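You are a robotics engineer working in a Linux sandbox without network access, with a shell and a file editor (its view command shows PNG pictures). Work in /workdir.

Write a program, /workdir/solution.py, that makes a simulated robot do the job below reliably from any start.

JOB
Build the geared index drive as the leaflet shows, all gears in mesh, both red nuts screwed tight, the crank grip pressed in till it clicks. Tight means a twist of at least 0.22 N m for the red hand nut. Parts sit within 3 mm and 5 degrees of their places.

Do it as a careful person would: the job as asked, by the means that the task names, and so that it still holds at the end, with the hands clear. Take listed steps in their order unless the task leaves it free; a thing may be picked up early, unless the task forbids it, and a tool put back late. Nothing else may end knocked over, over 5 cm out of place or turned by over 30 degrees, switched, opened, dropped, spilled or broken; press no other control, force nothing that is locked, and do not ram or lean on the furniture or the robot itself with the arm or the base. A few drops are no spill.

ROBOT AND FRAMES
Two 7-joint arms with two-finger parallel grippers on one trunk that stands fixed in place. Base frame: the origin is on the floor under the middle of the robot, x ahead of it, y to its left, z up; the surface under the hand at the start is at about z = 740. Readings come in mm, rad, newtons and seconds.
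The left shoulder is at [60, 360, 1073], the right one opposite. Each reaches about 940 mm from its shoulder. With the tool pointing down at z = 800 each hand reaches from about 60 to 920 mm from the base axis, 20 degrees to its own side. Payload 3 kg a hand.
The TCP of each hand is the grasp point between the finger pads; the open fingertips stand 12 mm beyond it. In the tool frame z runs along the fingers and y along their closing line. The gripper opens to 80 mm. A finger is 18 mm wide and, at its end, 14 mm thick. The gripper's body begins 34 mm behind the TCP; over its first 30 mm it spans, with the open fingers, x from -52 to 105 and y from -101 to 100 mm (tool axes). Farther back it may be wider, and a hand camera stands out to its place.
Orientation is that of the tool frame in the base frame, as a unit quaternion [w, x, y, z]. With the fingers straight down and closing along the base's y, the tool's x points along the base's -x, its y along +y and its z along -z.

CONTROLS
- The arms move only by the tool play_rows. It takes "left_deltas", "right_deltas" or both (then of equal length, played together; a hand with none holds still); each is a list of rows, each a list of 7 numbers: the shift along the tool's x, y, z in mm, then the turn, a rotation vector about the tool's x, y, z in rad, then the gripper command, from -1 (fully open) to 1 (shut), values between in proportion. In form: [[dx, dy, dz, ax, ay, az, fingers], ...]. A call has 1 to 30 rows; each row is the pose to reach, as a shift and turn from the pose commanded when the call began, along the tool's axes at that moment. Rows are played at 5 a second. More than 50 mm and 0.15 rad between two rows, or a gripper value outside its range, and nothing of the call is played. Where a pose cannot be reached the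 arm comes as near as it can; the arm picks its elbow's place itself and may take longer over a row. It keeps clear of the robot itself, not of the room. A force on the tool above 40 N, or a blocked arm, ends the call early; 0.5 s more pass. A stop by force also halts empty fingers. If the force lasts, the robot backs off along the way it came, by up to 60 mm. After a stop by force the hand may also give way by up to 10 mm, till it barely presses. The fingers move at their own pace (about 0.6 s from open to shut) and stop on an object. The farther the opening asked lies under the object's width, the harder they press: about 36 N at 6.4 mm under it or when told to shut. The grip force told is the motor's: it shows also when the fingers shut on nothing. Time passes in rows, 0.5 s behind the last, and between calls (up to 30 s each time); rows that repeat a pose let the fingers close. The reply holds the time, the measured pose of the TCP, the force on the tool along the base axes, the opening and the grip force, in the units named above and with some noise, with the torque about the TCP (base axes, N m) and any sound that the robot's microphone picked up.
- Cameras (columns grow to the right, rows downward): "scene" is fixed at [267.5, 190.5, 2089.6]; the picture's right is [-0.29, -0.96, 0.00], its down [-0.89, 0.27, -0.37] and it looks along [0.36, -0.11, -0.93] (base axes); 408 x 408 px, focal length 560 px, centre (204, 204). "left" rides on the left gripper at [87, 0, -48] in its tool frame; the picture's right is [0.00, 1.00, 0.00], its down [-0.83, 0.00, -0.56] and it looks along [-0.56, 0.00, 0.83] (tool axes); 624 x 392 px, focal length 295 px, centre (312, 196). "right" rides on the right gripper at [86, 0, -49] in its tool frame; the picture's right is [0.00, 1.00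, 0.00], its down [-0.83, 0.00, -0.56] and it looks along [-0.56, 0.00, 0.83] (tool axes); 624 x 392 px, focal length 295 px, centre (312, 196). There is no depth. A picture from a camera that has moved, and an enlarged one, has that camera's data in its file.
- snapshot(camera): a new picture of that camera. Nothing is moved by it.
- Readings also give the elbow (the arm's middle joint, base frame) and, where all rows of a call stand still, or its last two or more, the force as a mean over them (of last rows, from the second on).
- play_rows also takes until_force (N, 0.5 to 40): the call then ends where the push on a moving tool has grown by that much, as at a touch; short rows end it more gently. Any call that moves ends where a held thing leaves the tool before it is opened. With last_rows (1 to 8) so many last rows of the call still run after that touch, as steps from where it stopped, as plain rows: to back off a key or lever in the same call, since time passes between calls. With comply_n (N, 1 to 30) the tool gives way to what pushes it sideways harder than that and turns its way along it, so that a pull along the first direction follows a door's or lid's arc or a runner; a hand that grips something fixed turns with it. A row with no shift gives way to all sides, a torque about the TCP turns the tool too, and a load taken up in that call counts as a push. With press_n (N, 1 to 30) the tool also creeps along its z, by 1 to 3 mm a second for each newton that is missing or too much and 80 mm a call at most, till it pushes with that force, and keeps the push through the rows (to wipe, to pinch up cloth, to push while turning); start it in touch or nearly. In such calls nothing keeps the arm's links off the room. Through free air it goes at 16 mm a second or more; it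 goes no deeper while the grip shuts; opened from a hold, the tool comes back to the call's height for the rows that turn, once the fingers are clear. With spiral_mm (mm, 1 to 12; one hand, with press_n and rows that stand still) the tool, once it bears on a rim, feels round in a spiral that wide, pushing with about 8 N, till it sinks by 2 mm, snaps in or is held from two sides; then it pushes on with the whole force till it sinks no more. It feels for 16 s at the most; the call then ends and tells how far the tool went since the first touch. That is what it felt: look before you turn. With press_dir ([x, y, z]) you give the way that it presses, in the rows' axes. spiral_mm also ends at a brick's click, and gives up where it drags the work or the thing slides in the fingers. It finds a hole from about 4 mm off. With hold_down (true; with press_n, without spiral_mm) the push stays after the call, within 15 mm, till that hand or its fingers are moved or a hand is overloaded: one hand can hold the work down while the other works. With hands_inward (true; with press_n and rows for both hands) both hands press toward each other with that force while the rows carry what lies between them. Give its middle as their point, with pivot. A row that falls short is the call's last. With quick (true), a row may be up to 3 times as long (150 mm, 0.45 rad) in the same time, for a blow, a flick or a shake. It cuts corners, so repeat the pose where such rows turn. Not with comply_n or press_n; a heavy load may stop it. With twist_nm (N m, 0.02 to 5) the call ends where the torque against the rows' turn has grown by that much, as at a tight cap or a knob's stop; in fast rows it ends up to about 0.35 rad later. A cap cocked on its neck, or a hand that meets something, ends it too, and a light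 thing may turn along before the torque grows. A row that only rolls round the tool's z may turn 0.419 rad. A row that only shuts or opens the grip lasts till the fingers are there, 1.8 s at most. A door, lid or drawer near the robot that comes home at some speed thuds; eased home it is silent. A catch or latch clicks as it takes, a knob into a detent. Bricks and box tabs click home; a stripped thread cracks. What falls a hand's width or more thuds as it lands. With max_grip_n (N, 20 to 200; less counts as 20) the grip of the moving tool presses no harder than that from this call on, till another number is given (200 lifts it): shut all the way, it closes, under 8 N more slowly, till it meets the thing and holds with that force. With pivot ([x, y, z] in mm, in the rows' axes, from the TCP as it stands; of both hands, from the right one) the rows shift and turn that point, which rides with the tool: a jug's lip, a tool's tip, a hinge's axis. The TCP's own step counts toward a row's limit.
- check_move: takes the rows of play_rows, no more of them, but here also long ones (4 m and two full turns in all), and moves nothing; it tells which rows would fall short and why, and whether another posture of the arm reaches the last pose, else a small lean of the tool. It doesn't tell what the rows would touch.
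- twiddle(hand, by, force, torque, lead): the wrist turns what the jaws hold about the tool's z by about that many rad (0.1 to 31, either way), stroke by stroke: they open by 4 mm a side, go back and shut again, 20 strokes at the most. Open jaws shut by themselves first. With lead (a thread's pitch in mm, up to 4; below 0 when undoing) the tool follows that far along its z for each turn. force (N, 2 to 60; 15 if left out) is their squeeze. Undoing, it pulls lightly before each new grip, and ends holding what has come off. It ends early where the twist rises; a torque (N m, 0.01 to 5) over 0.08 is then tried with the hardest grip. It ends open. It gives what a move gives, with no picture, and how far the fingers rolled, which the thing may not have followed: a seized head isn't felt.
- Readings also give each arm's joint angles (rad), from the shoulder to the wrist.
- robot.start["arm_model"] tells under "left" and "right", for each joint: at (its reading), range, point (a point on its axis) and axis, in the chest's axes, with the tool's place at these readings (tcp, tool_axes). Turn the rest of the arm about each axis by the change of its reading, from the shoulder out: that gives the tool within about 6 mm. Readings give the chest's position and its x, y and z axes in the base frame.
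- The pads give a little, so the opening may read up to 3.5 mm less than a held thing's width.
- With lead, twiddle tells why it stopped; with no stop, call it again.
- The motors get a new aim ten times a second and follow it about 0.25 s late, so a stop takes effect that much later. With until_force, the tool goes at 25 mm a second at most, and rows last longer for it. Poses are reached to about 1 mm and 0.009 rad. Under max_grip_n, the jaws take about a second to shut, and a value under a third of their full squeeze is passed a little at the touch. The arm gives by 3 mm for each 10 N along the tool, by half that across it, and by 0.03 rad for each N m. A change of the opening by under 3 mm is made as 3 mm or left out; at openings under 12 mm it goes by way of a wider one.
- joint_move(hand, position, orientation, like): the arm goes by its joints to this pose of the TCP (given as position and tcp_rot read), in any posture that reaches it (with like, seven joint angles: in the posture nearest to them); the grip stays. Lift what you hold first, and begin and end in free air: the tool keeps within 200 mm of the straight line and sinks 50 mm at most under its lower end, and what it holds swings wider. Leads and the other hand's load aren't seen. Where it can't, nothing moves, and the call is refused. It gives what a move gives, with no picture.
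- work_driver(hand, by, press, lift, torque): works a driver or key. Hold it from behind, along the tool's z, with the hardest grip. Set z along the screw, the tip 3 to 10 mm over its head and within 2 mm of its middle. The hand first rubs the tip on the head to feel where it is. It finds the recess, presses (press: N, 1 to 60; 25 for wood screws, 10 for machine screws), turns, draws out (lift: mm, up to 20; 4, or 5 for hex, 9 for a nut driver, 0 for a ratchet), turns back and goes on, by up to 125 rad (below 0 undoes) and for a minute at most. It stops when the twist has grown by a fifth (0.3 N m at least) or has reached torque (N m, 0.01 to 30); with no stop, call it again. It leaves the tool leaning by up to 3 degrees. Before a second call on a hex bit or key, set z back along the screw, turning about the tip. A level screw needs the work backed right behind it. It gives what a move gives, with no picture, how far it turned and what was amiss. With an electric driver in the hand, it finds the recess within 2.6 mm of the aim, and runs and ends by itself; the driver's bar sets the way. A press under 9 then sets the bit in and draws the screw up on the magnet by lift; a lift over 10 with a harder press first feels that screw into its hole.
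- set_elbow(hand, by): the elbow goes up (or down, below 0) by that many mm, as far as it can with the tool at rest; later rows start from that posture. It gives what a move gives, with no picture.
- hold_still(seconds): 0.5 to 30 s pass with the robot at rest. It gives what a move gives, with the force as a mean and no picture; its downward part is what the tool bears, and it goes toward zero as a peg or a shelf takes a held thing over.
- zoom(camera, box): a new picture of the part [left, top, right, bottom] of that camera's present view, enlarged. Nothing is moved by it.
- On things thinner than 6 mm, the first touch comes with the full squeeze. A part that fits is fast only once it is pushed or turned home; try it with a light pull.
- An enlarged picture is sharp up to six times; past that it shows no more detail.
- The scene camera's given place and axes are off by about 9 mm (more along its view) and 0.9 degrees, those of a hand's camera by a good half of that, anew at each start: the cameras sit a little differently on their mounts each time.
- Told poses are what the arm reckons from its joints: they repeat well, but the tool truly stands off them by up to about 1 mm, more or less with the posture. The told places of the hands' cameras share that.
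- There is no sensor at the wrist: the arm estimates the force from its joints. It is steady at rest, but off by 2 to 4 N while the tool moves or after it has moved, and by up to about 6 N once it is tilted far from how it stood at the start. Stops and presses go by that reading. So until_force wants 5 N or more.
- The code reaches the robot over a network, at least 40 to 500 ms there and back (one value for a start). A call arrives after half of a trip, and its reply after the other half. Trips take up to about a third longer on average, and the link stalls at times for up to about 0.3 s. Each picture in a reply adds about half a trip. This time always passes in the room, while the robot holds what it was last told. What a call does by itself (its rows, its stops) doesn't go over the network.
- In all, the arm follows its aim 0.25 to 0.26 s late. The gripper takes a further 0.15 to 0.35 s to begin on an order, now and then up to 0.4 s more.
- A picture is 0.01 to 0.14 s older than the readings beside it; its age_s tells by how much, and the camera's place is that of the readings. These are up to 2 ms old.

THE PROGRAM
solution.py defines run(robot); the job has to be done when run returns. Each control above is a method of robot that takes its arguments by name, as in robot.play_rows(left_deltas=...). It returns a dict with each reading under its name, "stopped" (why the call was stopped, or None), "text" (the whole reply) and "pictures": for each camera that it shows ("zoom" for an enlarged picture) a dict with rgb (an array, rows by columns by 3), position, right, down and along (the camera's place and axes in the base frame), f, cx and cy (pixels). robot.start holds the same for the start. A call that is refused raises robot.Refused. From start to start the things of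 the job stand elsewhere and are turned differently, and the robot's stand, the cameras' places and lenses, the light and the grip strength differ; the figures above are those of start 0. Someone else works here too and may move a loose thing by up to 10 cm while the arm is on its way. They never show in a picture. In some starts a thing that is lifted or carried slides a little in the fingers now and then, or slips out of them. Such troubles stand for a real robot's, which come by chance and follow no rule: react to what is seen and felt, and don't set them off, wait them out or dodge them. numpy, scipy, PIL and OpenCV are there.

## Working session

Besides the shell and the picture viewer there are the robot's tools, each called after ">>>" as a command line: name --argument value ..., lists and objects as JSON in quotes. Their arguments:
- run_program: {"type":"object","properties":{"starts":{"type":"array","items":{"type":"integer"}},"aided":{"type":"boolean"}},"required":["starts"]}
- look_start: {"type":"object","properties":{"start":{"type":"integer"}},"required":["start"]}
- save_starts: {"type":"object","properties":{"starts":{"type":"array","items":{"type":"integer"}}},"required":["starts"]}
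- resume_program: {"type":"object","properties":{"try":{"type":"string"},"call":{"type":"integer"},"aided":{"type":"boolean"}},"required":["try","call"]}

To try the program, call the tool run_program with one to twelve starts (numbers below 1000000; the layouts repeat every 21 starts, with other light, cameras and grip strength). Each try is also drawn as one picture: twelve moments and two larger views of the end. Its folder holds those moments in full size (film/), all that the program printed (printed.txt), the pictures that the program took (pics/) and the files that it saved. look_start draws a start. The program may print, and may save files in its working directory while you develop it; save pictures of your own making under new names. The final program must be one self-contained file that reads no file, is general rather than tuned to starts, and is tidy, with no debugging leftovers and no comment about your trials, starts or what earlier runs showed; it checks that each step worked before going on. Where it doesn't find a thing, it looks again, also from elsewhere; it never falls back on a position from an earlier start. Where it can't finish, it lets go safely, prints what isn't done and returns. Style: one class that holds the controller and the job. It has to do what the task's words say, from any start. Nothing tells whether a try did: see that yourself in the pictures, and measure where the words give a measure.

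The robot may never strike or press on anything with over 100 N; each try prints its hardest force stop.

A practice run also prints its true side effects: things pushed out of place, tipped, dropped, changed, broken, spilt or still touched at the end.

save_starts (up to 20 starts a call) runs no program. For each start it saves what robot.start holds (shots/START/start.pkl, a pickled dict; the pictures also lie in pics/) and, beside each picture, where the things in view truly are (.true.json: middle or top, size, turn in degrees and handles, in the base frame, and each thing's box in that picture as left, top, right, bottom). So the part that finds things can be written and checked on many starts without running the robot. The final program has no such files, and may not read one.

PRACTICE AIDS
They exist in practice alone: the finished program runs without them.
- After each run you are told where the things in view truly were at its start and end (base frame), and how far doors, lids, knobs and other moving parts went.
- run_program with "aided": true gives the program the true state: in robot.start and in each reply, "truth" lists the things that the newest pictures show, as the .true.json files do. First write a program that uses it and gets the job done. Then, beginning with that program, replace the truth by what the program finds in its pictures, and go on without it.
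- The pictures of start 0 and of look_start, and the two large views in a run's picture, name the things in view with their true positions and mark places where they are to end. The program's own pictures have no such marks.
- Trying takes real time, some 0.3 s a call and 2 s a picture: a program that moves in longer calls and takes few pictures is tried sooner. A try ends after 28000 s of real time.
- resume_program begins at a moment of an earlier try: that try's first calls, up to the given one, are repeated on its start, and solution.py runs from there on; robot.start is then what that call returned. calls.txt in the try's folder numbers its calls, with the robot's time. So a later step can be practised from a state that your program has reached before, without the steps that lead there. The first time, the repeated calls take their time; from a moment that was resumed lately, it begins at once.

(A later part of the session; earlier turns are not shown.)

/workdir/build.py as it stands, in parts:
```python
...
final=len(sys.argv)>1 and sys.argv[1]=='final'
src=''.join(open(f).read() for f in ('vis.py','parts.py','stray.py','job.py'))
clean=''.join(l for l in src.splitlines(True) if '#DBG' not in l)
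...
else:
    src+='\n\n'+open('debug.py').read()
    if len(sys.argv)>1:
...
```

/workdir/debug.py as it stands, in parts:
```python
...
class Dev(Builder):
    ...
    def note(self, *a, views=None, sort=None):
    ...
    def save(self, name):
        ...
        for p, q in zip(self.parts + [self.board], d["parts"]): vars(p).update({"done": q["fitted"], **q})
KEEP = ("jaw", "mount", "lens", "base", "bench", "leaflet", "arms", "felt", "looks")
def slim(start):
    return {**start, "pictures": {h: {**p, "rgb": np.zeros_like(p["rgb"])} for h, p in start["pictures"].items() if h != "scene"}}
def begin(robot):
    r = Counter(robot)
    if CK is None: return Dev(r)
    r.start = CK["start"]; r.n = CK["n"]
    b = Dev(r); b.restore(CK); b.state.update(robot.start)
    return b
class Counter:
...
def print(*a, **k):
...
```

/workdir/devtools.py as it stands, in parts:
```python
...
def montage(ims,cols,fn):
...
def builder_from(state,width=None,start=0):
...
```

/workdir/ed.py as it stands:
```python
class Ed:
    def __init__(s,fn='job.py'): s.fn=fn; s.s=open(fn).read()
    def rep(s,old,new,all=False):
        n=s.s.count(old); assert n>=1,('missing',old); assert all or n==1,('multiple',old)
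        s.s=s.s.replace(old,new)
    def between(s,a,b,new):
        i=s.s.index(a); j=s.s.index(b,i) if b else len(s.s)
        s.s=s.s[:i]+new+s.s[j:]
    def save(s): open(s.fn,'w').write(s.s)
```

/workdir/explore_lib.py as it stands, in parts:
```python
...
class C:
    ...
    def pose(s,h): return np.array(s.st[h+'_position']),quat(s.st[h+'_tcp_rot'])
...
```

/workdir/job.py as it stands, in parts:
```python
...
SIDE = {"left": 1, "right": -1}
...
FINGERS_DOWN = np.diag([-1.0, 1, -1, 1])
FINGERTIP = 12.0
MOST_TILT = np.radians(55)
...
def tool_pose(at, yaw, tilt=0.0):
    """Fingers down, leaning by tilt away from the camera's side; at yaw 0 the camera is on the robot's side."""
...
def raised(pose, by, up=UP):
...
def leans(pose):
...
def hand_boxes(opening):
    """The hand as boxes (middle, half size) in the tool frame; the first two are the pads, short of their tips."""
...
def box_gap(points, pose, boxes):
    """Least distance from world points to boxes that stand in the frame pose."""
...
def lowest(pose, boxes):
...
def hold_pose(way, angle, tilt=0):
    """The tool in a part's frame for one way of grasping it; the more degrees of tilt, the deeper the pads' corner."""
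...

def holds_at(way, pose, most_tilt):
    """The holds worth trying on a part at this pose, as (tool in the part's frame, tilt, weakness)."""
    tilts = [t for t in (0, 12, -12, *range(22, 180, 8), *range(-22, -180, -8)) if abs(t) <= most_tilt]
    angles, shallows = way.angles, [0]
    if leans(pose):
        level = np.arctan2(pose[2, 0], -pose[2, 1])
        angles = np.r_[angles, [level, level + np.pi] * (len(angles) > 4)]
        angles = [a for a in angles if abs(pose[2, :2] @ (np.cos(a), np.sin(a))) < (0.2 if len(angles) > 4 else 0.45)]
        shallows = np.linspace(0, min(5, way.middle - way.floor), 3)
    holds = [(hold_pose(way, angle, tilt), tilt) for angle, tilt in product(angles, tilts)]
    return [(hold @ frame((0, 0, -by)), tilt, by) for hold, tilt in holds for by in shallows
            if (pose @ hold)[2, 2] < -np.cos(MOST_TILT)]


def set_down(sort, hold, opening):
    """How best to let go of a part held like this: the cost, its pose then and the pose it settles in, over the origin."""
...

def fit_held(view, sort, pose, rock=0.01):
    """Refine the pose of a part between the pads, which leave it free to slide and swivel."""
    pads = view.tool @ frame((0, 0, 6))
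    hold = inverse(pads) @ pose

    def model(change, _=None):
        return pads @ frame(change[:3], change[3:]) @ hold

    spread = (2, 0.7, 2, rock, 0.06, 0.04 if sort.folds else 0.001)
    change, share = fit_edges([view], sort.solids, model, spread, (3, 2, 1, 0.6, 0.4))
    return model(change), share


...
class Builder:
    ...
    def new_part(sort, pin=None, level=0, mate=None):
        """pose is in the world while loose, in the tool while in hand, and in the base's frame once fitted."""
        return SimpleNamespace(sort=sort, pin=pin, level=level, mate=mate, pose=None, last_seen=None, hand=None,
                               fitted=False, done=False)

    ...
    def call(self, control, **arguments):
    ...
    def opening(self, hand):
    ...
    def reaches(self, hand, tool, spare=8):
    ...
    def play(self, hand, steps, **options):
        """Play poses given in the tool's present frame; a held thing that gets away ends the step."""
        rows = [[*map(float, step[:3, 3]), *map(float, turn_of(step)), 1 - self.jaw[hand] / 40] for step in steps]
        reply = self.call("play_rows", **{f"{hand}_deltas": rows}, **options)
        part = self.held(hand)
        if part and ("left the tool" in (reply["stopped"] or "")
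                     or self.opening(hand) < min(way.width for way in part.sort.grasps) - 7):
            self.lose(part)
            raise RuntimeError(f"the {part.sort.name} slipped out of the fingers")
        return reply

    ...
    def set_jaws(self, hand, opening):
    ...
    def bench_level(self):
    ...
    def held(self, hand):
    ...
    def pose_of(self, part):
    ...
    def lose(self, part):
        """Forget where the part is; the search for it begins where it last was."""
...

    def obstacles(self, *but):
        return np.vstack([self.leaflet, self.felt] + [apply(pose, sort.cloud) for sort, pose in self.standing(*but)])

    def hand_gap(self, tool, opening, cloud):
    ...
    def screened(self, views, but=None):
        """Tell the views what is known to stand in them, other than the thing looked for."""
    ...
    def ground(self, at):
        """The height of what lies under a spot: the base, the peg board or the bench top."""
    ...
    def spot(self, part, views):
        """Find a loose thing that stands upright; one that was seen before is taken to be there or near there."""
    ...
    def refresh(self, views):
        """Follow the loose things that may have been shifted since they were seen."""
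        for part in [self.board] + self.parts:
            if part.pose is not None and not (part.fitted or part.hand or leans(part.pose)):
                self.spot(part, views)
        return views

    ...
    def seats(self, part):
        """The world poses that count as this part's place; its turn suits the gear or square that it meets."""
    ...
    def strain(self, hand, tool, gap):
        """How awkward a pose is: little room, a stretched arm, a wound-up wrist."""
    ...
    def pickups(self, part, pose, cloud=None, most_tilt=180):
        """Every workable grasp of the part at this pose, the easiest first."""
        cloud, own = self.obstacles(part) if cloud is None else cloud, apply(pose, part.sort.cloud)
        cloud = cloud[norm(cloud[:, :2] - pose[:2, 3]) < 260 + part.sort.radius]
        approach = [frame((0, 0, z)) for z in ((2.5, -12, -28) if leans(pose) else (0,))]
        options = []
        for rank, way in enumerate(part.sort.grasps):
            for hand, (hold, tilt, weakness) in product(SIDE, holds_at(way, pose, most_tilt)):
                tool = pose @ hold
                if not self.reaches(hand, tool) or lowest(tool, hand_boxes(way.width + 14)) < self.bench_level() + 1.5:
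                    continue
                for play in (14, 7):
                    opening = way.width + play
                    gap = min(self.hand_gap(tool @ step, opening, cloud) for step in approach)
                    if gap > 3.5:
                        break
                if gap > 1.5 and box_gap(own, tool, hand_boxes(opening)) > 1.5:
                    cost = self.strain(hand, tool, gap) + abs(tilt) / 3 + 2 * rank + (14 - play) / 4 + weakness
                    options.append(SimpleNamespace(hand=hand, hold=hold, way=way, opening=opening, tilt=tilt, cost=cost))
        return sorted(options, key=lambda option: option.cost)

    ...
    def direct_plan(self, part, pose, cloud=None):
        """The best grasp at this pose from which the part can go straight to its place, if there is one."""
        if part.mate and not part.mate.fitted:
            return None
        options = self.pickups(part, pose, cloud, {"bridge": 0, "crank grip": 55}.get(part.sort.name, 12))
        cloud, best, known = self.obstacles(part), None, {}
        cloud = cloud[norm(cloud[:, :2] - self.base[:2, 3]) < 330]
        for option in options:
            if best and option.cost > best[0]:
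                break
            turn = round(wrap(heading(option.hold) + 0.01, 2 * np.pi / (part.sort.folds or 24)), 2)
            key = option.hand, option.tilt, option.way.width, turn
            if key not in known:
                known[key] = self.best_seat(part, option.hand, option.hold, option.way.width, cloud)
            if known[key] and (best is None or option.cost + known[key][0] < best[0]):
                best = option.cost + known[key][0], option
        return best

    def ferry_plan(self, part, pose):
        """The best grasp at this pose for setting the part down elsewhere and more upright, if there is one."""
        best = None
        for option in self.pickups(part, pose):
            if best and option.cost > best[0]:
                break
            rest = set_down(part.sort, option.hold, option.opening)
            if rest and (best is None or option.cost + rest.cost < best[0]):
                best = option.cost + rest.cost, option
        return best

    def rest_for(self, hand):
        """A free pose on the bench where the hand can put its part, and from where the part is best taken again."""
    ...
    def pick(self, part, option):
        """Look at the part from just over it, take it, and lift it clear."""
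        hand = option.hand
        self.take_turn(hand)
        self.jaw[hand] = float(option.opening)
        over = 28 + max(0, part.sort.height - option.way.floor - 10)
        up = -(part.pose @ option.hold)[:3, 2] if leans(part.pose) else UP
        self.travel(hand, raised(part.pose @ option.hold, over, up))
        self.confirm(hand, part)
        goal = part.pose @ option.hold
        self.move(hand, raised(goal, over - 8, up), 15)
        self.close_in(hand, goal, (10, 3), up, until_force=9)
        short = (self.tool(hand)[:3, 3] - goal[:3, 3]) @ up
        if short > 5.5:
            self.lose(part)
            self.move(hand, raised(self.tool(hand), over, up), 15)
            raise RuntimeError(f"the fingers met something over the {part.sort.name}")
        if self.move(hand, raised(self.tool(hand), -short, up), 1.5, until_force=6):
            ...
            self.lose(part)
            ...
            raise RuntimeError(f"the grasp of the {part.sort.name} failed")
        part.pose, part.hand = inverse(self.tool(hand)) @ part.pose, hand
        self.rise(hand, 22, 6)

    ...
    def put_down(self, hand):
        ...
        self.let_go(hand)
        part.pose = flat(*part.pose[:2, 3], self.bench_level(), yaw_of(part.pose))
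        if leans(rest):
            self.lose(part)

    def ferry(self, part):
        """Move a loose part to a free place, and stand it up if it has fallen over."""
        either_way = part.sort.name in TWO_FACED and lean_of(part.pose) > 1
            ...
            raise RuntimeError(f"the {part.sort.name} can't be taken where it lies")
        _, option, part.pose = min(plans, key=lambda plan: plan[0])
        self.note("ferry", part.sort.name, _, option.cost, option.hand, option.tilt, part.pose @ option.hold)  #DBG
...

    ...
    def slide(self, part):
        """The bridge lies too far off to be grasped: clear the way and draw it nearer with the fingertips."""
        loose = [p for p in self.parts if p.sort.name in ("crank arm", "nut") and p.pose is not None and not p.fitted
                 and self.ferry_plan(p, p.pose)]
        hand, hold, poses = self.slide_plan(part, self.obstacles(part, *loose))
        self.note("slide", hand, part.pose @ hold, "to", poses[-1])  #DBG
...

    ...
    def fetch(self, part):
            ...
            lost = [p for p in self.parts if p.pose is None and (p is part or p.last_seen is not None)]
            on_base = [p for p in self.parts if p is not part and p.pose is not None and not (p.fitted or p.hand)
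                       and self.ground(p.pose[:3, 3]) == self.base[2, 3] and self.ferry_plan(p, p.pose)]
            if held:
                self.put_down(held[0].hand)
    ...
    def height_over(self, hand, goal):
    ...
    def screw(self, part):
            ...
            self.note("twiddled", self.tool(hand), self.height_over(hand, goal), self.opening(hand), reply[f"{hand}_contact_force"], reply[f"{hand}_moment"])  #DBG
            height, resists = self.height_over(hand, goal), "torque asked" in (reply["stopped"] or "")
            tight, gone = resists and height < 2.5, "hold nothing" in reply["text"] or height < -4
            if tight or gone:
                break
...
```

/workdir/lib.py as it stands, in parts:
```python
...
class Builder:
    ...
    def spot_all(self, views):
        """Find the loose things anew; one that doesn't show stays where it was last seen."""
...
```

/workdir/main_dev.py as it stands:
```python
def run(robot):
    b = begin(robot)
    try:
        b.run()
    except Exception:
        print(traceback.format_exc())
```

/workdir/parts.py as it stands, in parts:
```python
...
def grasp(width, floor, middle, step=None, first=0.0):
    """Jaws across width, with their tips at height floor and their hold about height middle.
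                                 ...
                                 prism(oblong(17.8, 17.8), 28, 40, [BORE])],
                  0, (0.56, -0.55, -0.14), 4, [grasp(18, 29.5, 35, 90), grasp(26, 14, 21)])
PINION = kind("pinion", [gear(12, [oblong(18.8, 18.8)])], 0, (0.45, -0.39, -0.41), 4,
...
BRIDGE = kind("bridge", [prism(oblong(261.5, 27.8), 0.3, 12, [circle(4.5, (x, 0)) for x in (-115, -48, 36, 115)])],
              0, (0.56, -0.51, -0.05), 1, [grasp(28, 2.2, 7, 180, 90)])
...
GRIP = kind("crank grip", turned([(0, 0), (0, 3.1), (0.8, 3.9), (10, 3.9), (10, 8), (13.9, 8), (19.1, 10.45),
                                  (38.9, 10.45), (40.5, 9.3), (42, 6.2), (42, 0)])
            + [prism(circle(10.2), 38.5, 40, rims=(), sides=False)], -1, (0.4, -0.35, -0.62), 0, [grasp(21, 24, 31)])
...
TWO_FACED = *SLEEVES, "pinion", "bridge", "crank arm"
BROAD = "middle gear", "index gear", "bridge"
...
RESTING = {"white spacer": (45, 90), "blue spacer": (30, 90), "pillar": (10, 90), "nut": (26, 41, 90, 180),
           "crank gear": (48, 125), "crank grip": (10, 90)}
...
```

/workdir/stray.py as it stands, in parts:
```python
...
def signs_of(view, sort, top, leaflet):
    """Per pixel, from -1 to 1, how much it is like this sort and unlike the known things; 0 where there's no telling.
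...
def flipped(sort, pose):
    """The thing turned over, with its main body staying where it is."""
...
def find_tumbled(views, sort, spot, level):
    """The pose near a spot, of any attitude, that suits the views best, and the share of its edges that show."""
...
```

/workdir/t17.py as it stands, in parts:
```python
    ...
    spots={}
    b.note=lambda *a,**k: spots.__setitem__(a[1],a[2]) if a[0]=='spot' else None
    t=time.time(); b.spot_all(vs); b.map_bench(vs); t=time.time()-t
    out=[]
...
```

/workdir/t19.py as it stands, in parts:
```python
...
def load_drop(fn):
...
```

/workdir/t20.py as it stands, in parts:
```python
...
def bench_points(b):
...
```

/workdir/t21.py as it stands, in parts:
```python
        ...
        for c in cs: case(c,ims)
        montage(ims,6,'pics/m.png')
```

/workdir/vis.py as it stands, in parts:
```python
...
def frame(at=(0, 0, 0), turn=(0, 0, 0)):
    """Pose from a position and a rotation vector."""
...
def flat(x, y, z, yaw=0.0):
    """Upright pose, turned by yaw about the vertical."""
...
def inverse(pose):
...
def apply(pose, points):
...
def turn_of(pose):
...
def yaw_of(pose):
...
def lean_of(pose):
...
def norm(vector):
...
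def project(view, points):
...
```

```bash
cd /workdir && python3 - <<'E'
from ed import Ed
e=Ed()
e.rep('''            height, resists = self.height_over(hand, goal), "torque asked" in (reply["stopped"] or "")
            tight, gone = resists and height < 2.5, "hold nothing" in reply["text"] or height < -4
''','''            height, why = self.height_over(hand, goal), reply["stopped"] or ""
            resists = "torque asked" in why
            tight, gone = resists and height < 2.5, "nothing" in why or height < -4
''')
e.save()
e=Ed('debug.py')
e.rep('KEEP = ("jaw",','KEEP = ("active", "jaw",')
e.rep('def begin(robot):\n    r = Counter(robot)','def begin(robot, Dev=Dev):\n    r = Counter(robot)')
e.save()
E
cat > main_stress.py <<'E'
class Stress(Dev):
    doom = None; dropped = set(); P = 0.75
    def pick(self, part, option):
        super().pick(part, option)
        i = [p is part for p in self.parts].index(True)
        if i not in self.dropped and self.rng.uniform() < self.P * (0.4 if part.sort.name in BROAD else 1):
            self.doom = self.rng.uniform(0.05, 0.95)
        self.dropped.add(i)
    def follow(self, hand, poses, **options):
        if self.doom is None or not self.held(hand) or len(poses) < 8:
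            return super().follow(hand, poses, **options)
        k, self.doom = int(self.doom * (len(poses) - 3)) + 1, None
        if k > 20:
            super().follow(hand, poses[:k - 10]); poses = poses[k - 10:]; k = 10
        back = inverse(self.tool(hand)); wide = max(-1, 1 - (self.opening(hand) + 14) / 40)
        rows = [[*map(float, (back @ p)[:3, 3]), *map(float, turn_of(back @ p)), 1 if j < k - 1 else wide] for j, p in enumerate(poses[:k + 2])]
        self.call("play_rows", **{f"{hand}_deltas": rows})
        self.note("INJECTED", self.held(hand).sort.name, self.pose_of(self.held(hand)))
        self.call("hold_still", seconds=1)
        self.set_jaws(hand, 0)
    def look_round(self, part, at):
        found = super().look_round(part, at)
        truth = self.robot.snapshot(camera="scene").get("truth") or self.state.get("truth") or []
        self.note("FOUND" if found else "MISSED", part.sort.name, *([apply(part.pose, part.sort.middle).round(), part.pose] if found else []),
                  "truth", [(t["centre"], t["tilt"]) for t in truth if part.sort.name.split()[-1] in t["name"] and part.sort.name.split()[0] in t["name"] and "centre" in t])
        return found
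def run(robot):
    b = begin(robot, Stress)
    b.rng = np.random.default_rng(int(abs(robot.start["left_position"][0] * 10 + robot.start["right_position"][1] * 1000)) + SEED)
    try:
        b.run()
    except Exception:
        print(traceback.format_exc())
SEED = 0
E
cp main_stress.py main_dev.py; python3 build.py; python3 - <<'E'
import re
s=open('t17.py').read()
s=s.replace("b.spot_all(vs); ","[b.spot(p,vs) for p in b.parts+[b.board]]; ").replace("spots.__setitem__(a[1],a[2])","spots.setdefault(a[1],[]).extend(a[2])")
open('t17.py','w').write(s)
E
cat > t23.py <<'E'
from t19 import *
import time
for c in sys.argv[1:]:
    b,vs,part,T,d=load_drop(f'runs/018_start{c[:2]}/drop{c[3:]}.pkl'); b.felt=np.zeros((0,3)); a=d['answer']
    from t20 import bench_points
    b.screened(vs); top=bench_points(b)
    for v in vs: v.signs=signs_of(v,part.sort,top,b.leaflet)
    part.pose,share=find_tumbled(vs,part.sort,np.array(a['centre']),b.bench_level())
    if part.mate:
        for m in (part.mate,): m.fitted=True; m.pose=flat(*m.pin[:2],m.level,0.26)
    t=time.time(); out=[]
    for stage in range(4):
        plan=b.direct_plan(part,part.pose)
        if plan: out.append(f'direct {plan[0]:.0f} t{plan[1].tilt} w{180-np.degrees(lean_of(part.pose@plan[1].hold)):.0f}'); break
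        either=part.sort.name in TWO_FACED and lean_of(part.pose)>1
        plans=[(*p,pose) for pose in [part.pose,flipped(part.sort,part.pose)][:1+either] if (p:=b.ferry_plan(part,pose))]
        if not plans: out.append('NO GRASP'); break
        c0,o,part.pose=min(plans,key=lambda p:p[0]); w=180-np.degrees(lean_of(part.pose@o.hold))
        tool=part.pose@o.hold; b.tool=lambda h:tool; b.opening=lambda h:o.way.width-1; part.pose,part.hand=inverse(o.hold),o.hand
        try: rest=b.rest_for(o.hand)
        except RuntimeError as e: out.append('NO REST'); break
        s=set_down(part.sort,o.hold,o.way.width+9); part.hand=None; part.pose=rest@inverse(s.pose)@s.settled
        out.append(f'ferry {c0:.0f} t{o.tilt} w{w:.0f} -> lean {np.degrees(lean_of(rest)):.0f} w{180-np.degrees(lean_of(rest@o.hold)):.0f}')
    print(c,part.sort.name,f"t{a['tilt']} z{a['centre'][2]:.0f} {share:.2f} {time.time()-t:.0f}s",' | '.join(out),flush=True)
E
export OMP_NUM_THREADS=1 OPENBLAS_NUM_THREADS=1
(timeout 560 python3 t23.py 42/01 42/03 42/04 42/06 42/08 43/01 43/03 43/05 43/08 44/01 44/02 44/03 44/04 44/09 44/11 45/03 45/04 45/07 45/09 45/10 45/11 > o1.txt 2>&1 & timeout 560 python3 t23.py 46/01 46/05 46/06 46/08 46/09 47/01 47/03 47/04 47/07 48/01 48/02 48/03 48/04 48/05 48/06 48/07 49/00 49/03 49/04 49/11 > o2.txt 2>&1; wait); cat o1.txt o2.txt
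```

```text
42/01 pillar t90 z758 0.69 3s ferry 34 t-62 w27 -> lean 8 w54 | direct 2 t0 w0
42/03 nut t41 z753 0.72 1s ferry 20 t22 w21 -> lean 0 w22 | direct 1 t0 w0
42/04 pillar t90 z767 0.76 7s ferry 33 t-54 w36 -> lean 0 w54 | direct 2 t0 w0
42/06 crank grip t91 z751 0.91 1s ferry 92 t-70 w18 -> lean 90 w20 | direct 35 t54 w36
42/08 nut t180 z749 0.87 35s ferry 151 t-134 w47 -> lean 180 w46 | ferry 150 t-134 w46 -> lean 180 w46 | ferry 150 t-134 w46 -> lean 180 w46 | ferry 150 t-134 w46 -> lean 180 w46
43/01 pinion t19 z767 0.82 1s ferry 1 t0 w19 -> lean 0 w0 | direct 4 t0 w0
43/03 white spacer t90 z760 0.75 6s ferry 50 t-78 w14 -> lean 26 w52 | direct 9 t0 w0
43/05 crank grip t91 z751 0.85 1s NO GRASP
43/08 crank gear t125 z776 0.84 4s NO GRASP
44/01 crank arm t24 z752 0.92 1s ferry 23 t-30 w6 -> lean 0 w30 | direct 5 t0 w0
44/02 nut t180 z749 0.80 38s ferry 155 t158 w21 -> lean 180 w22 | ferry 150 t-134 w46 -> lean 180 w46 | ferry 150 t-134 w46 -> lean 180 w46 | ferry 150 t-134 w46 -> lean 180 w46
44/03 blue spacer t90 z760 0.94 12s ferry 96 t94 w5 -> lean 90 w4 | ferry 32 t-62 w28 -> lean 8 w54 | direct 5 t0 w0
44/04 pillar t90 z749 0.86 5s ferry 98 t62 w28 -> lean 90 w28 | ferry 38 t-62 w28 -> lean 8 w54 | direct 2 t0 w0
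44/09 index gear t12 z764 0.86 0s direct 4 t12 w24
44/11 crank grip t91 z751 0.95 1s ferry 93 t86 w6 -> lean 90 w4 | direct 35 t54 w36
45/03 pillar t90 z750 0.68 2s NO GRASP
45/04 nut t180 z749 0.90 35s ferry 153 t-134 w47 -> lean 180 w46 | ferry 150 t-134 w46 -> lean 180 w46 | ferry 150 t-134 w46 -> lean 180 w46 | ferry 150 t-134 w46 -> lean 180 w46
45/07 nut t155 z755 0.83 0s NO GRASP
45/09 crank gear t125 z758 0.79 7s ferry 112 t-102 w23 -> lean 125 w23 | ferry 45 t78 w47 -> lean 38 w40 | direct 1 t0 w0
45/10 pillar t90 z749 0.72 4s ferry 95 t-86 w5 -> lean 90 w4 | ferry 37 t-62 w28 -> lean 8 w54 | direct 2 t0 w0
45/11 crank grip t91 z760 0.91 0s direct 37 t54 w36
46/01 nut t180 z749 0.86 33s ferry 152 t-134 w47 -> lean 180 w46 | ferry 150 t-134 w46 -> lean 180 w46 | ferry 150 t-134 w46 -> lean 180 w46 | ferry 150 t-134 w46 -> lean 180 w46
46/05 index gear t11 z764 0.93 1s direct 5 t12 w23
46/06 pillar t90 z767 0.79 7s ferry 98 t-94 w4 -> lean 90 w4 | ferry 38 t-62 w28 -> lean 8 w54 | direct 2 t0 w0
46/08 pillar t90 z749 0.79 1s NO GRASP
46/09 crank grip t91 z751 0.96 1s ferry 94 t86 w6 -> lean 90 w4 | direct 34 t54 w36
47/01 pillar t90 z749 0.81 6s ferry 94 t-78 w13 -> lean 90 w12 | ferry 38 t-62 w28 -> lean 8 w54 | direct 2 t0 w0
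47/03 nut t180 z749 0.71 3s ferry 130 t150 w29 -> lean 98 w52 | ferry 21 t38 w52 -> lean 8 w30 | direct 0 t0 w0
47/04 crank grip t91 z751 0.77 1s NO GRASP
47/07 nut t90 z773 0.77 2s ferry 82 t-94 w7 -> lean 41 w53 | direct 7 t0 w41
48/01 crank gear t125 z758 0.85 1s NO GRASP
48/02 blue spacer t90 z751 0.87 0s NO GRASP
48/03 crank arm t13 z753 0.87 0s direct 10 t0 w13
48/04 crank grip t94 z752 0.92 2s ferry 97 t-86 w10 -> lean 90 w4 | direct 36 t54 w36
48/05 white spacer t140 z750 0.77 6s ferry 24 t-46 w4 -> lean 0 w46 | direct 9 t0 w0
48/06 white spacer t90 z769 0.83 8s ferry 37 t-62 w29 -> lean 10 w52 | direct 6 t0 w0
48/07 pillar t90 z758 0.65 6s ferry 98 t70 w20 -> lean 90 w20 | ferry 37 t-62 w28 -> lean 8 w54 | direct 2 t0 w0
49/00 nut t36 z753 0.83 0s direct 9 t-12 w24
49/03 crank grip t91 z769 0.96 5s NO GRASP
49/04 pillar t90 z749 0.80 6s ferry 95 t-86 w5 -> lean 90 w4 | ferry 37 t-62 w28 -> lean 8 w54 | direct 2 t0 w0
49/11 white spacer t23 z757 0.93 1s direct 6 t0 w22
```

```bash
cd /workdir && cat > t24.py <<'E'
from t19 import *
ims=[]
for c in sys.argv[1:]:
    b,vs,part,T,d=load_drop(f'runs/018_start{c[:2]}/drop{c[3:]}.pkl'); a=d['answer']; v=vs[0]
    p=(project(v,np.array(a['centre']))).astype(int); r=85
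    im=np.pad(v.image.astype(np.uint8),((500,500),(500,500),(0,0)))[p[1]+500-r:p[1]+500+r,p[0]+500-r:p[0]+500+r]
    im=cv2.resize(im,(240,240)); cv2.putText(im,f"{c} {a['centre'][0]:.0f} {a['centre'][1]:.0f}",(3,15),0,.5,(255,255,0),1); ims.append(im)
montage(ims,5,'pics/m.png')
E
python3 t24.py 43/05 43/08 45/03 45/07 46/08 47/04 48/01 48/02 49/03
```

```text
(no output)
```

View /workdir/pics/m.png

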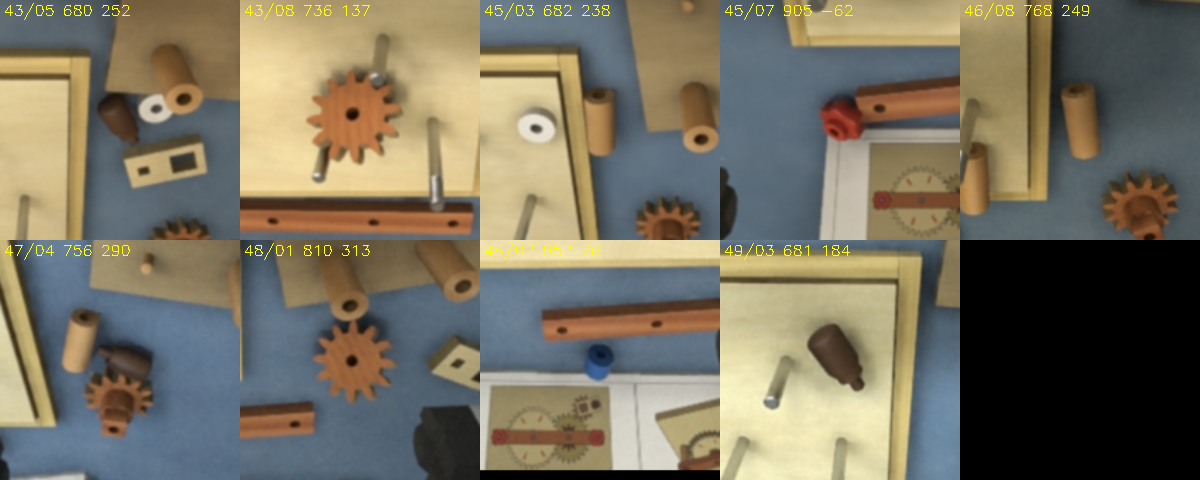

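```bash
cd /workdir && python3 - <<'E'
from ed import Ed
e=Ed('parts.py')
e.rep("[grasp(18, 29.5, 35, 90), grasp(26, 14, 21)])","[grasp(18, 29.5, 35, 90), grasp(26, 14, 21), grasp(54, 2.2, 7, 30, 15)])")
e.save()
e=Ed()
e.between('def holds_at','def fit_held','''def holds_at(sort, pose, most_tilt):
    """The holds worth trying on a part at this pose, as (tool in the part's frame, width, tilt, weakness)."""
    tilts = [t for t in (0, 12, -12, *range(22, 180, 8), *range(-22, -180, -8)) if abs(t) <= most_tilt]
    level, holds = np.arctan2(pose[2, 0], -pose[2, 1]), []
    for rank, way in enumerate(sort.grasps):
        angles, shallows = way.angles, [0]
        if leans(pose):
            angles = np.r_[angles, [level, level + np.pi] * (len(angles) > 4)]
            angles = angles[np.abs(pose[2, :2] @ [np.cos(angles), np.sin(angles)]) < (0.2 if len(angles) > 4 else 0.45)]
            shallows = np.linspace(0, min(5, way.middle - way.floor), 3)
        holds += [(hold_pose(way, angle, tilt) @ frame((0, 0, -by)), way.width, tilt, 2 * rank + by)
                  for angle, tilt, by in product(angles, tilts, shallows)]
    if abs(pose[2, 2]) < 0.15 and most_tilt > 90:
        for turn, tilt, aside in product((0, np.pi), (0, 0.35, -0.35, -0.7), (0, 5, -5)):
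            by_ends = tool_pose(apply(pose, sort.middle), np.arctan2(-pose[0, 2], pose[1, 2]) + turn, tilt)
            holds.append((inverse(pose) @ by_ends @ frame((aside, 0, -6 - 4 * abs(tilt))), sort.height, 90, 9 + abs(aside)))
    return [hold for hold in holds if (pose @ hold[0])[2, 2] < -np.cos(MOST_TILT)]


def set_down(sort, hold, opening):
    """How best to let go of a part held like this: the cost, its pose then and the pose it settles in, over the origin."""
    def grounded(pose):
        return raised(pose, -np.min(apply(pose, sort.cloud)[:, 2]))

    if abs(hold[2, 1]) > 0.7:
        pose = grounded(FINGERS_DOWN @ inverse(hold))
        return SimpleNamespace(cost=60, pose=pose, settled=pose)
    rights, *lies = RESTING.get(sort.name, (35,))
    rests = [(lean, 0) for lean in range(0, rights + 1, 2)] + list(product(range(-12, 17, 4), lies))
    options = []
    for (off, rest), side in product(rests, (1, -1)):
        pose, settled = (grounded(frame(turn=np.radians(side * lean) * hold[:3, 1])) for lean in (rest + off, rest))
        drop = max(0, 4 - lowest(pose @ hold, hand_boxes(opening)))
        if drop < 4 and (pose @ hold)[2, 2] < -np.cos(MOST_TILT):
            cost = abs(off) / 3 + 3 * drop + (30 + rest / 3 if rest else 100 * (sort is GRIP))
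            options.append(SimpleNamespace(cost=cost, pose=raised(pose, drop), settled=settled))
    return min(options, key=lambda option: option.cost, default=None)


''')
e.between('''        for rank, way in enumerate(part.sort.grasps):
            for hand, (hold''','''        return sorted(options''','''        for hand, (hold, width, tilt, weakness) in product(SIDE, holds_at(part.sort, pose, most_tilt)):
            tool = pose @ hold
            if not self.reaches(hand, tool) or lowest(tool, hand_boxes(width + 14)) < self.bench_level() + 1.5:
                continue
            for play in (14, 7):
                gap = min(self.hand_gap(tool @ step, width + play, cloud) for step in approach)
                if gap > 3.5:
                    break
            if gap > 1.5 and box_gap(own, tool, hand_boxes(width + play)) > 1.5:
                cost = self.strain(hand, tool, gap) + abs(tilt) / 3 + (14 - play) / 4 + weakness
                options.append(SimpleNamespace(hand=hand, hold=hold, width=width, opening=width + play, tilt=tilt, cost=cost))
''')
e.rep("option.way.width","option.width",all=True)
e.rep("        over = 28 + max(0, part.sort.height - option.way.floor - 10)\n","        over = 28 + max(0, FINGERTIP - 10 - apply(inverse(option.hold), part.sort.cloud)[:, 2].min())\n")
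e.rep('''        if part and ("left the tool" in (reply["stopped"] or "")
                     or self.opening(hand) < min(way.width for way in part.sort.grasps) - 7):
''','''        if part and ("left the tool" in (reply["stopped"] or "") or self.opening(hand) < 0.8 * part.width - 2):
''')
e.rep("        part.pose, part.hand = inverse(self.tool(hand)) @ part.pose, hand\n","        part.pose, part.hand, part.width = inverse(self.tool(hand)) @ part.pose, hand, self.opening(hand)\n")
e.rep("                               fitted=False, done=False)","                               width=0, fitted=False, done=False)")
e.rep("def ferry_plan(self, part, pose):","def ferry_plan(self, part, pose, cloud=None):")
e.rep("        for option in self.pickups(part, pose):\n","        for option in self.pickups(part, pose, cloud):\n")
e.between('''        if not plans:
            raise RuntimeError(f"the {part.sort.name} can't be taken''','        _, option, part.pose','''        if not plans:
            for other in self.loose(part):
                if (norm(other.pose[:3, 3] - part.pose[:3, 3]) < 150 and self.ferry_plan(other, other.pose)
                        and self.ferry_plan(part, part.pose, self.obstacles(part, other))):
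                    return self.ferry(other)
            raise RuntimeError(f"the {part.sort.name} can't be taken where it lies")
''')
e.rep('''    def obstacles(self''','''    def loose(self, but=None):
        """The parts that lie about at a known place."""
        return [p for p in self.parts if p is not but and p.pose is not None and not (p.fitted or p.hand)]

    def obstacles(self''')
e.rep('''            on_base = [p for p in self.parts if p is not part and p.pose is not None and not (p.fitted or p.hand)
                       and self.ground(p.pose[:3, 3]) == self.base[2, 3] and self.ferry_plan(p, p.pose)]
''','''            on_base = [p for p in self.loose(part)
                       if self.ground(p.pose[:3, 3]) == self.base[2, 3] and self.ferry_plan(p, p.pose)]
''')
e.rep('''        loose = [p for p in self.parts if p.sort.name in ("crank arm", "nut") and p.pose is not None and not p.fitted
                 and self.ferry_plan(p, p.pose)]
''','''        loose = [p for p in self.loose(part) if p.sort is not GRIP and self.ferry_plan(p, p.pose)]
''')
e.rep('''        for part in [self.board] + self.parts:
            if part.pose is not None and not (part.fitted or part.hand or leans(part.pose)):
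''','''        for part in [self.board] + self.loose():
            if part.pose is not None and not leans(part.pose):
''')
e.rep('''        part.pose = flat(*part.pose[:2, 3], self.bench_level(), yaw_of(part.pose))
        if leans(rest):
            self.lose(part)
''','''        if leans(rest):
            self.lose(part)
        else:
            part.pose = flat(*part.pose[:2, 3], self.bench_level(), yaw_of(part.pose))
''')
e.save()
E
python3 build.py; sed -i 's/o.way.width/o.width/g' t23.py
cat > t25.py <<'E'
from devtools import *
import sys,time
for s in sys.argv[1:]:
    d=pickle.load(open(f'runs/017_start{s}/ck00.pkl','rb')); d.pop('start'); b=builder_from(d); out=[]; t=time.time()
    for p in b.parts:
        plan=b.direct_plan(p,p.pose)
        if plan: out.append(f'{p.sort.name[:7]}:D{plan[1].tilt}')
        elif p.sort is BRIDGE: out.append('slide')
        else:
            f=b.ferry_plan(p,p.pose); out.append(f'{p.sort.name[:7]}:F{f[1].tilt}' if f else f'{p.sort.name}:NONE{p.pose[:2,3].round()}')
        p.pose=inverse(b.base)@b.seats(p)[0]; p.fitted=True
    print(s,f'{time.time()-t:.0f}s',*out,flush=True)
E
export OMP_NUM_THREADS=1 OPENBLAS_NUM_THREADS=1
(timeout 560 python3 t23.py 42/08 43/05 43/08 44/02 45/03 45/04 45/07 46/08 47/03 47/04 48/01 48/02 49/03 > o1.txt 2>&1 & (timeout 560 python3 t25.py 21 22 23 24 25 26 27 28 29 30;  python3 t17.py 21 24 31 ) > o2.txt 2>&1; wait); cat o1.txt o2.txt
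```

```text
42/08 nut t180 z749 0.87 4s ferry 125 t-134 w47 -> lean 102 w32 | ferry 28 t54 w36 -> lean 24 w30 | direct 1 t0 w0
43/05 crank grip t91 z751 0.85 2s NO GRASP
43/08 crank gear t125 z776 0.84 14s ferry 122 t-118 w7 -> lean 125 w7 | ferry 43 t70 w55 -> lean 36 w34 | direct 1 t0 w0
44/02 nut t180 z749 0.80 5s ferry 131 t158 w21 -> lean 106 w52 | ferry 22 t38 w52 -> lean 6 w32 | direct 1 t0 w0
45/03 pillar t90 z750 0.68 8s ferry 109 t90 w0 -> lean 91 w0 | ferry 37 t54 w35 -> lean 10 w44 | direct 2 t0 w0
45/04 nut t180 z749 0.90 6s ferry 127 t-134 w47 -> lean 102 w32 | ferry 24 t38 w52 -> lean 6 w32 | direct 0 t0 w0
45/07 nut t155 z755 0.83 0s NO GRASP
46/08 pillar t90 z749 0.79 8s ferry 107 t90 w0 -> lean 90 w0 | ferry 38 t54 w36 -> lean 10 w44 | direct 2 t0 w0
47/03 nut t180 z749 0.71 4s ferry 127 t-134 w45 -> lean 102 w32 | ferry 28 t46 w44 -> lean 14 w32 | direct 1 t0 w0
47/04 crank grip t91 z751 0.77 1s ferry 103 t90 w0 -> lean 90 w0 | direct 34 t54 w36
48/01 crank gear t125 z758 0.85 10s ferry 116 t-118 w8 -> lean 125 w7 | ferry 46 t78 w47 -> lean 38 w40 | direct 1 t0 w0
48/02 blue spacer t90 z751 0.87 0s NO GRASP
49/03 crank grip t91 z769 0.96 5s NO GRASP
21 3s white s:D0 white s:D0 blue sp:D0 middle :D0 crank g:F22 pinion:F0 index g:D12 pillar:D0 pillar:D12 slide nut:F12 nut:D0 crank a:D12 crank g:D0
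22 3s white s:D0 white s:D0 blue sp:D0 middle :D12 crank g:D0 pinion:F0 index g:D12 pillar:D0 pillar:D12 slide nut:F0 nut:NONE[ 817. -124.] crank a:D0 crank g:D0
23 3s white s:D0 white s:D0 blue sp:D0 middle :D0 crank g:D0 pinion:F0 index g:D12 pillar:D0 pillar:D12 slide nut:F0 nut:D0 crank a:F22 crank g:D0
24 3s white s:D0 white s:D0 blue sp:D0 middle :F0 crank g:D0 pinion:F0 index g:D12 pillar:D0 pillar:D12 slide nut:NONE[858. -97.] nut:D0 crank a:D0 crank g:D0
25 3s white s:D0 white s:D0 blue sp:D0 middle :D0 crank g:D0 pinion:F0 index g:D12 pillar:D0 pillar:D12 slide nut:F22 nut:D0 crank a:D0 crank g:D0
26 3s white s:D0 white s:D0 blue sp:D0 middle :D0 crank g:D0 pinion:F0 index g:D12 pillar:D0 pillar:D12 slide nut:F22 nut:D0 crank a:D0 crank g:D0
27 3s white s:D0 white s:D0 blue sp:D0 middle :D12 crank g:D0 pinion:F0 index g:D12 pillar:D0 pillar:D12 slide nut:F-38 nut:D0 crank a:D0 crank g:D0
28 3s white s:D0 white s:D0 blue sp:D0 middle :D12 crank g:D0 pinion:F0 index g:D12 pillar:D0 pillar:D12 slide nut:F22 nut:D0 crank a:D0 crank g:D0
29 3s white s:D0 white s:D0 blue sp:D0 middle :D12 crank g:D0 pinion:F0 index g:D12 pillar:D0 pillar:D12 slide nut:F0 nut:D0 crank a:F-38 crank g:D0
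30 3s white s:D0 white s:D0 blue sp:D0 middle :D12 crank g:F22 pinion:F0 index g:D12 pillar:D0 pillar:D12 slide nut:F-30 nut:D12 crank a:D0 crank g:D0
21 10 75s white s:0.7/0.87(F0.52) white s:1.3/0.80(F0.52) blue sp:1.2/0.87 middle :2.1/0.92 crank g:0.3/0.90 pinion:1.5/0.84 index g:3.0/0.95 pillar:1.0/0.90 pillar:0.6/0.72 bridge:1.7/0.94(F0.52) nut:2.7/0.77 nut:1.1/0.75 crank a:1.4/0.90 crank g:1.0/0.79 peg boa:0.8/0.97(F0.66)
24 10 74s white s:0.7/0.87 white s:1.2/0.82 blue sp:1.5/0.74 middle :3.6/0.88 crank g:0.8/0.84 pinion:2.3/0.77 index g:3.8/0.94 pillar:1.8/0.92 pillar:1.8/0.66 bridge:1.8/0.94(F0.70) nut:7.2/0.69!!! nut:2.1/0.63 crank a:3.7/0.81 crank g:0.3/0.85 peg boa:1.1/0.96
31 10 75s white s:0.9/0.90 white s:0.6/0.90 blue sp:0.4/0.95 middle :1.2/0.93 crank g:0.9/0.87 pinion:0.5/0.89 index g:1.2/0.96 pillar:1.1/0.94 pillar:1.5/0.90 bridge:0.8/0.94(F0.80) nut:0.7/0.79 nut:1.0/0.73 crank a:0.8/0.92 crank g:0.9/0.93 peg boa:0.5/0.97(F0.51)
```

```bash
cd /workdir && ls && wc -l vis.py parts.py stray.py job.py
```

```text
build.py
cal0.pkl
debug.py
devtools.py
ed.py
explore_lib.py
job.py
job_v1.py
job_v2.py
lg.sh
lib.py
main_dev.py
main_drop.py
main_std.py
main_stress.py
mont.py
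o1.txt
o2.txt
parts.py
pics
runs
shots
showlog.py
solution.py
start0
stray.py
stray_v1.py
t1.py
t10.py
t11.py
t12.py
t13.py
t14.py
t15.py
t16.py
t17.py
t18.py
t19.py
t2.py
t20.py
t21.py
t22.py
t23.py
t24.py
t25.py
t3.py
t4.py
t5.py
t6.py
t7.py
t8.py
t9.py
tr.sh
tru.py
vis.py
  283 vis.py
  223 parts.py
  149 stray.py
 1192 job.py
 1847 total
```

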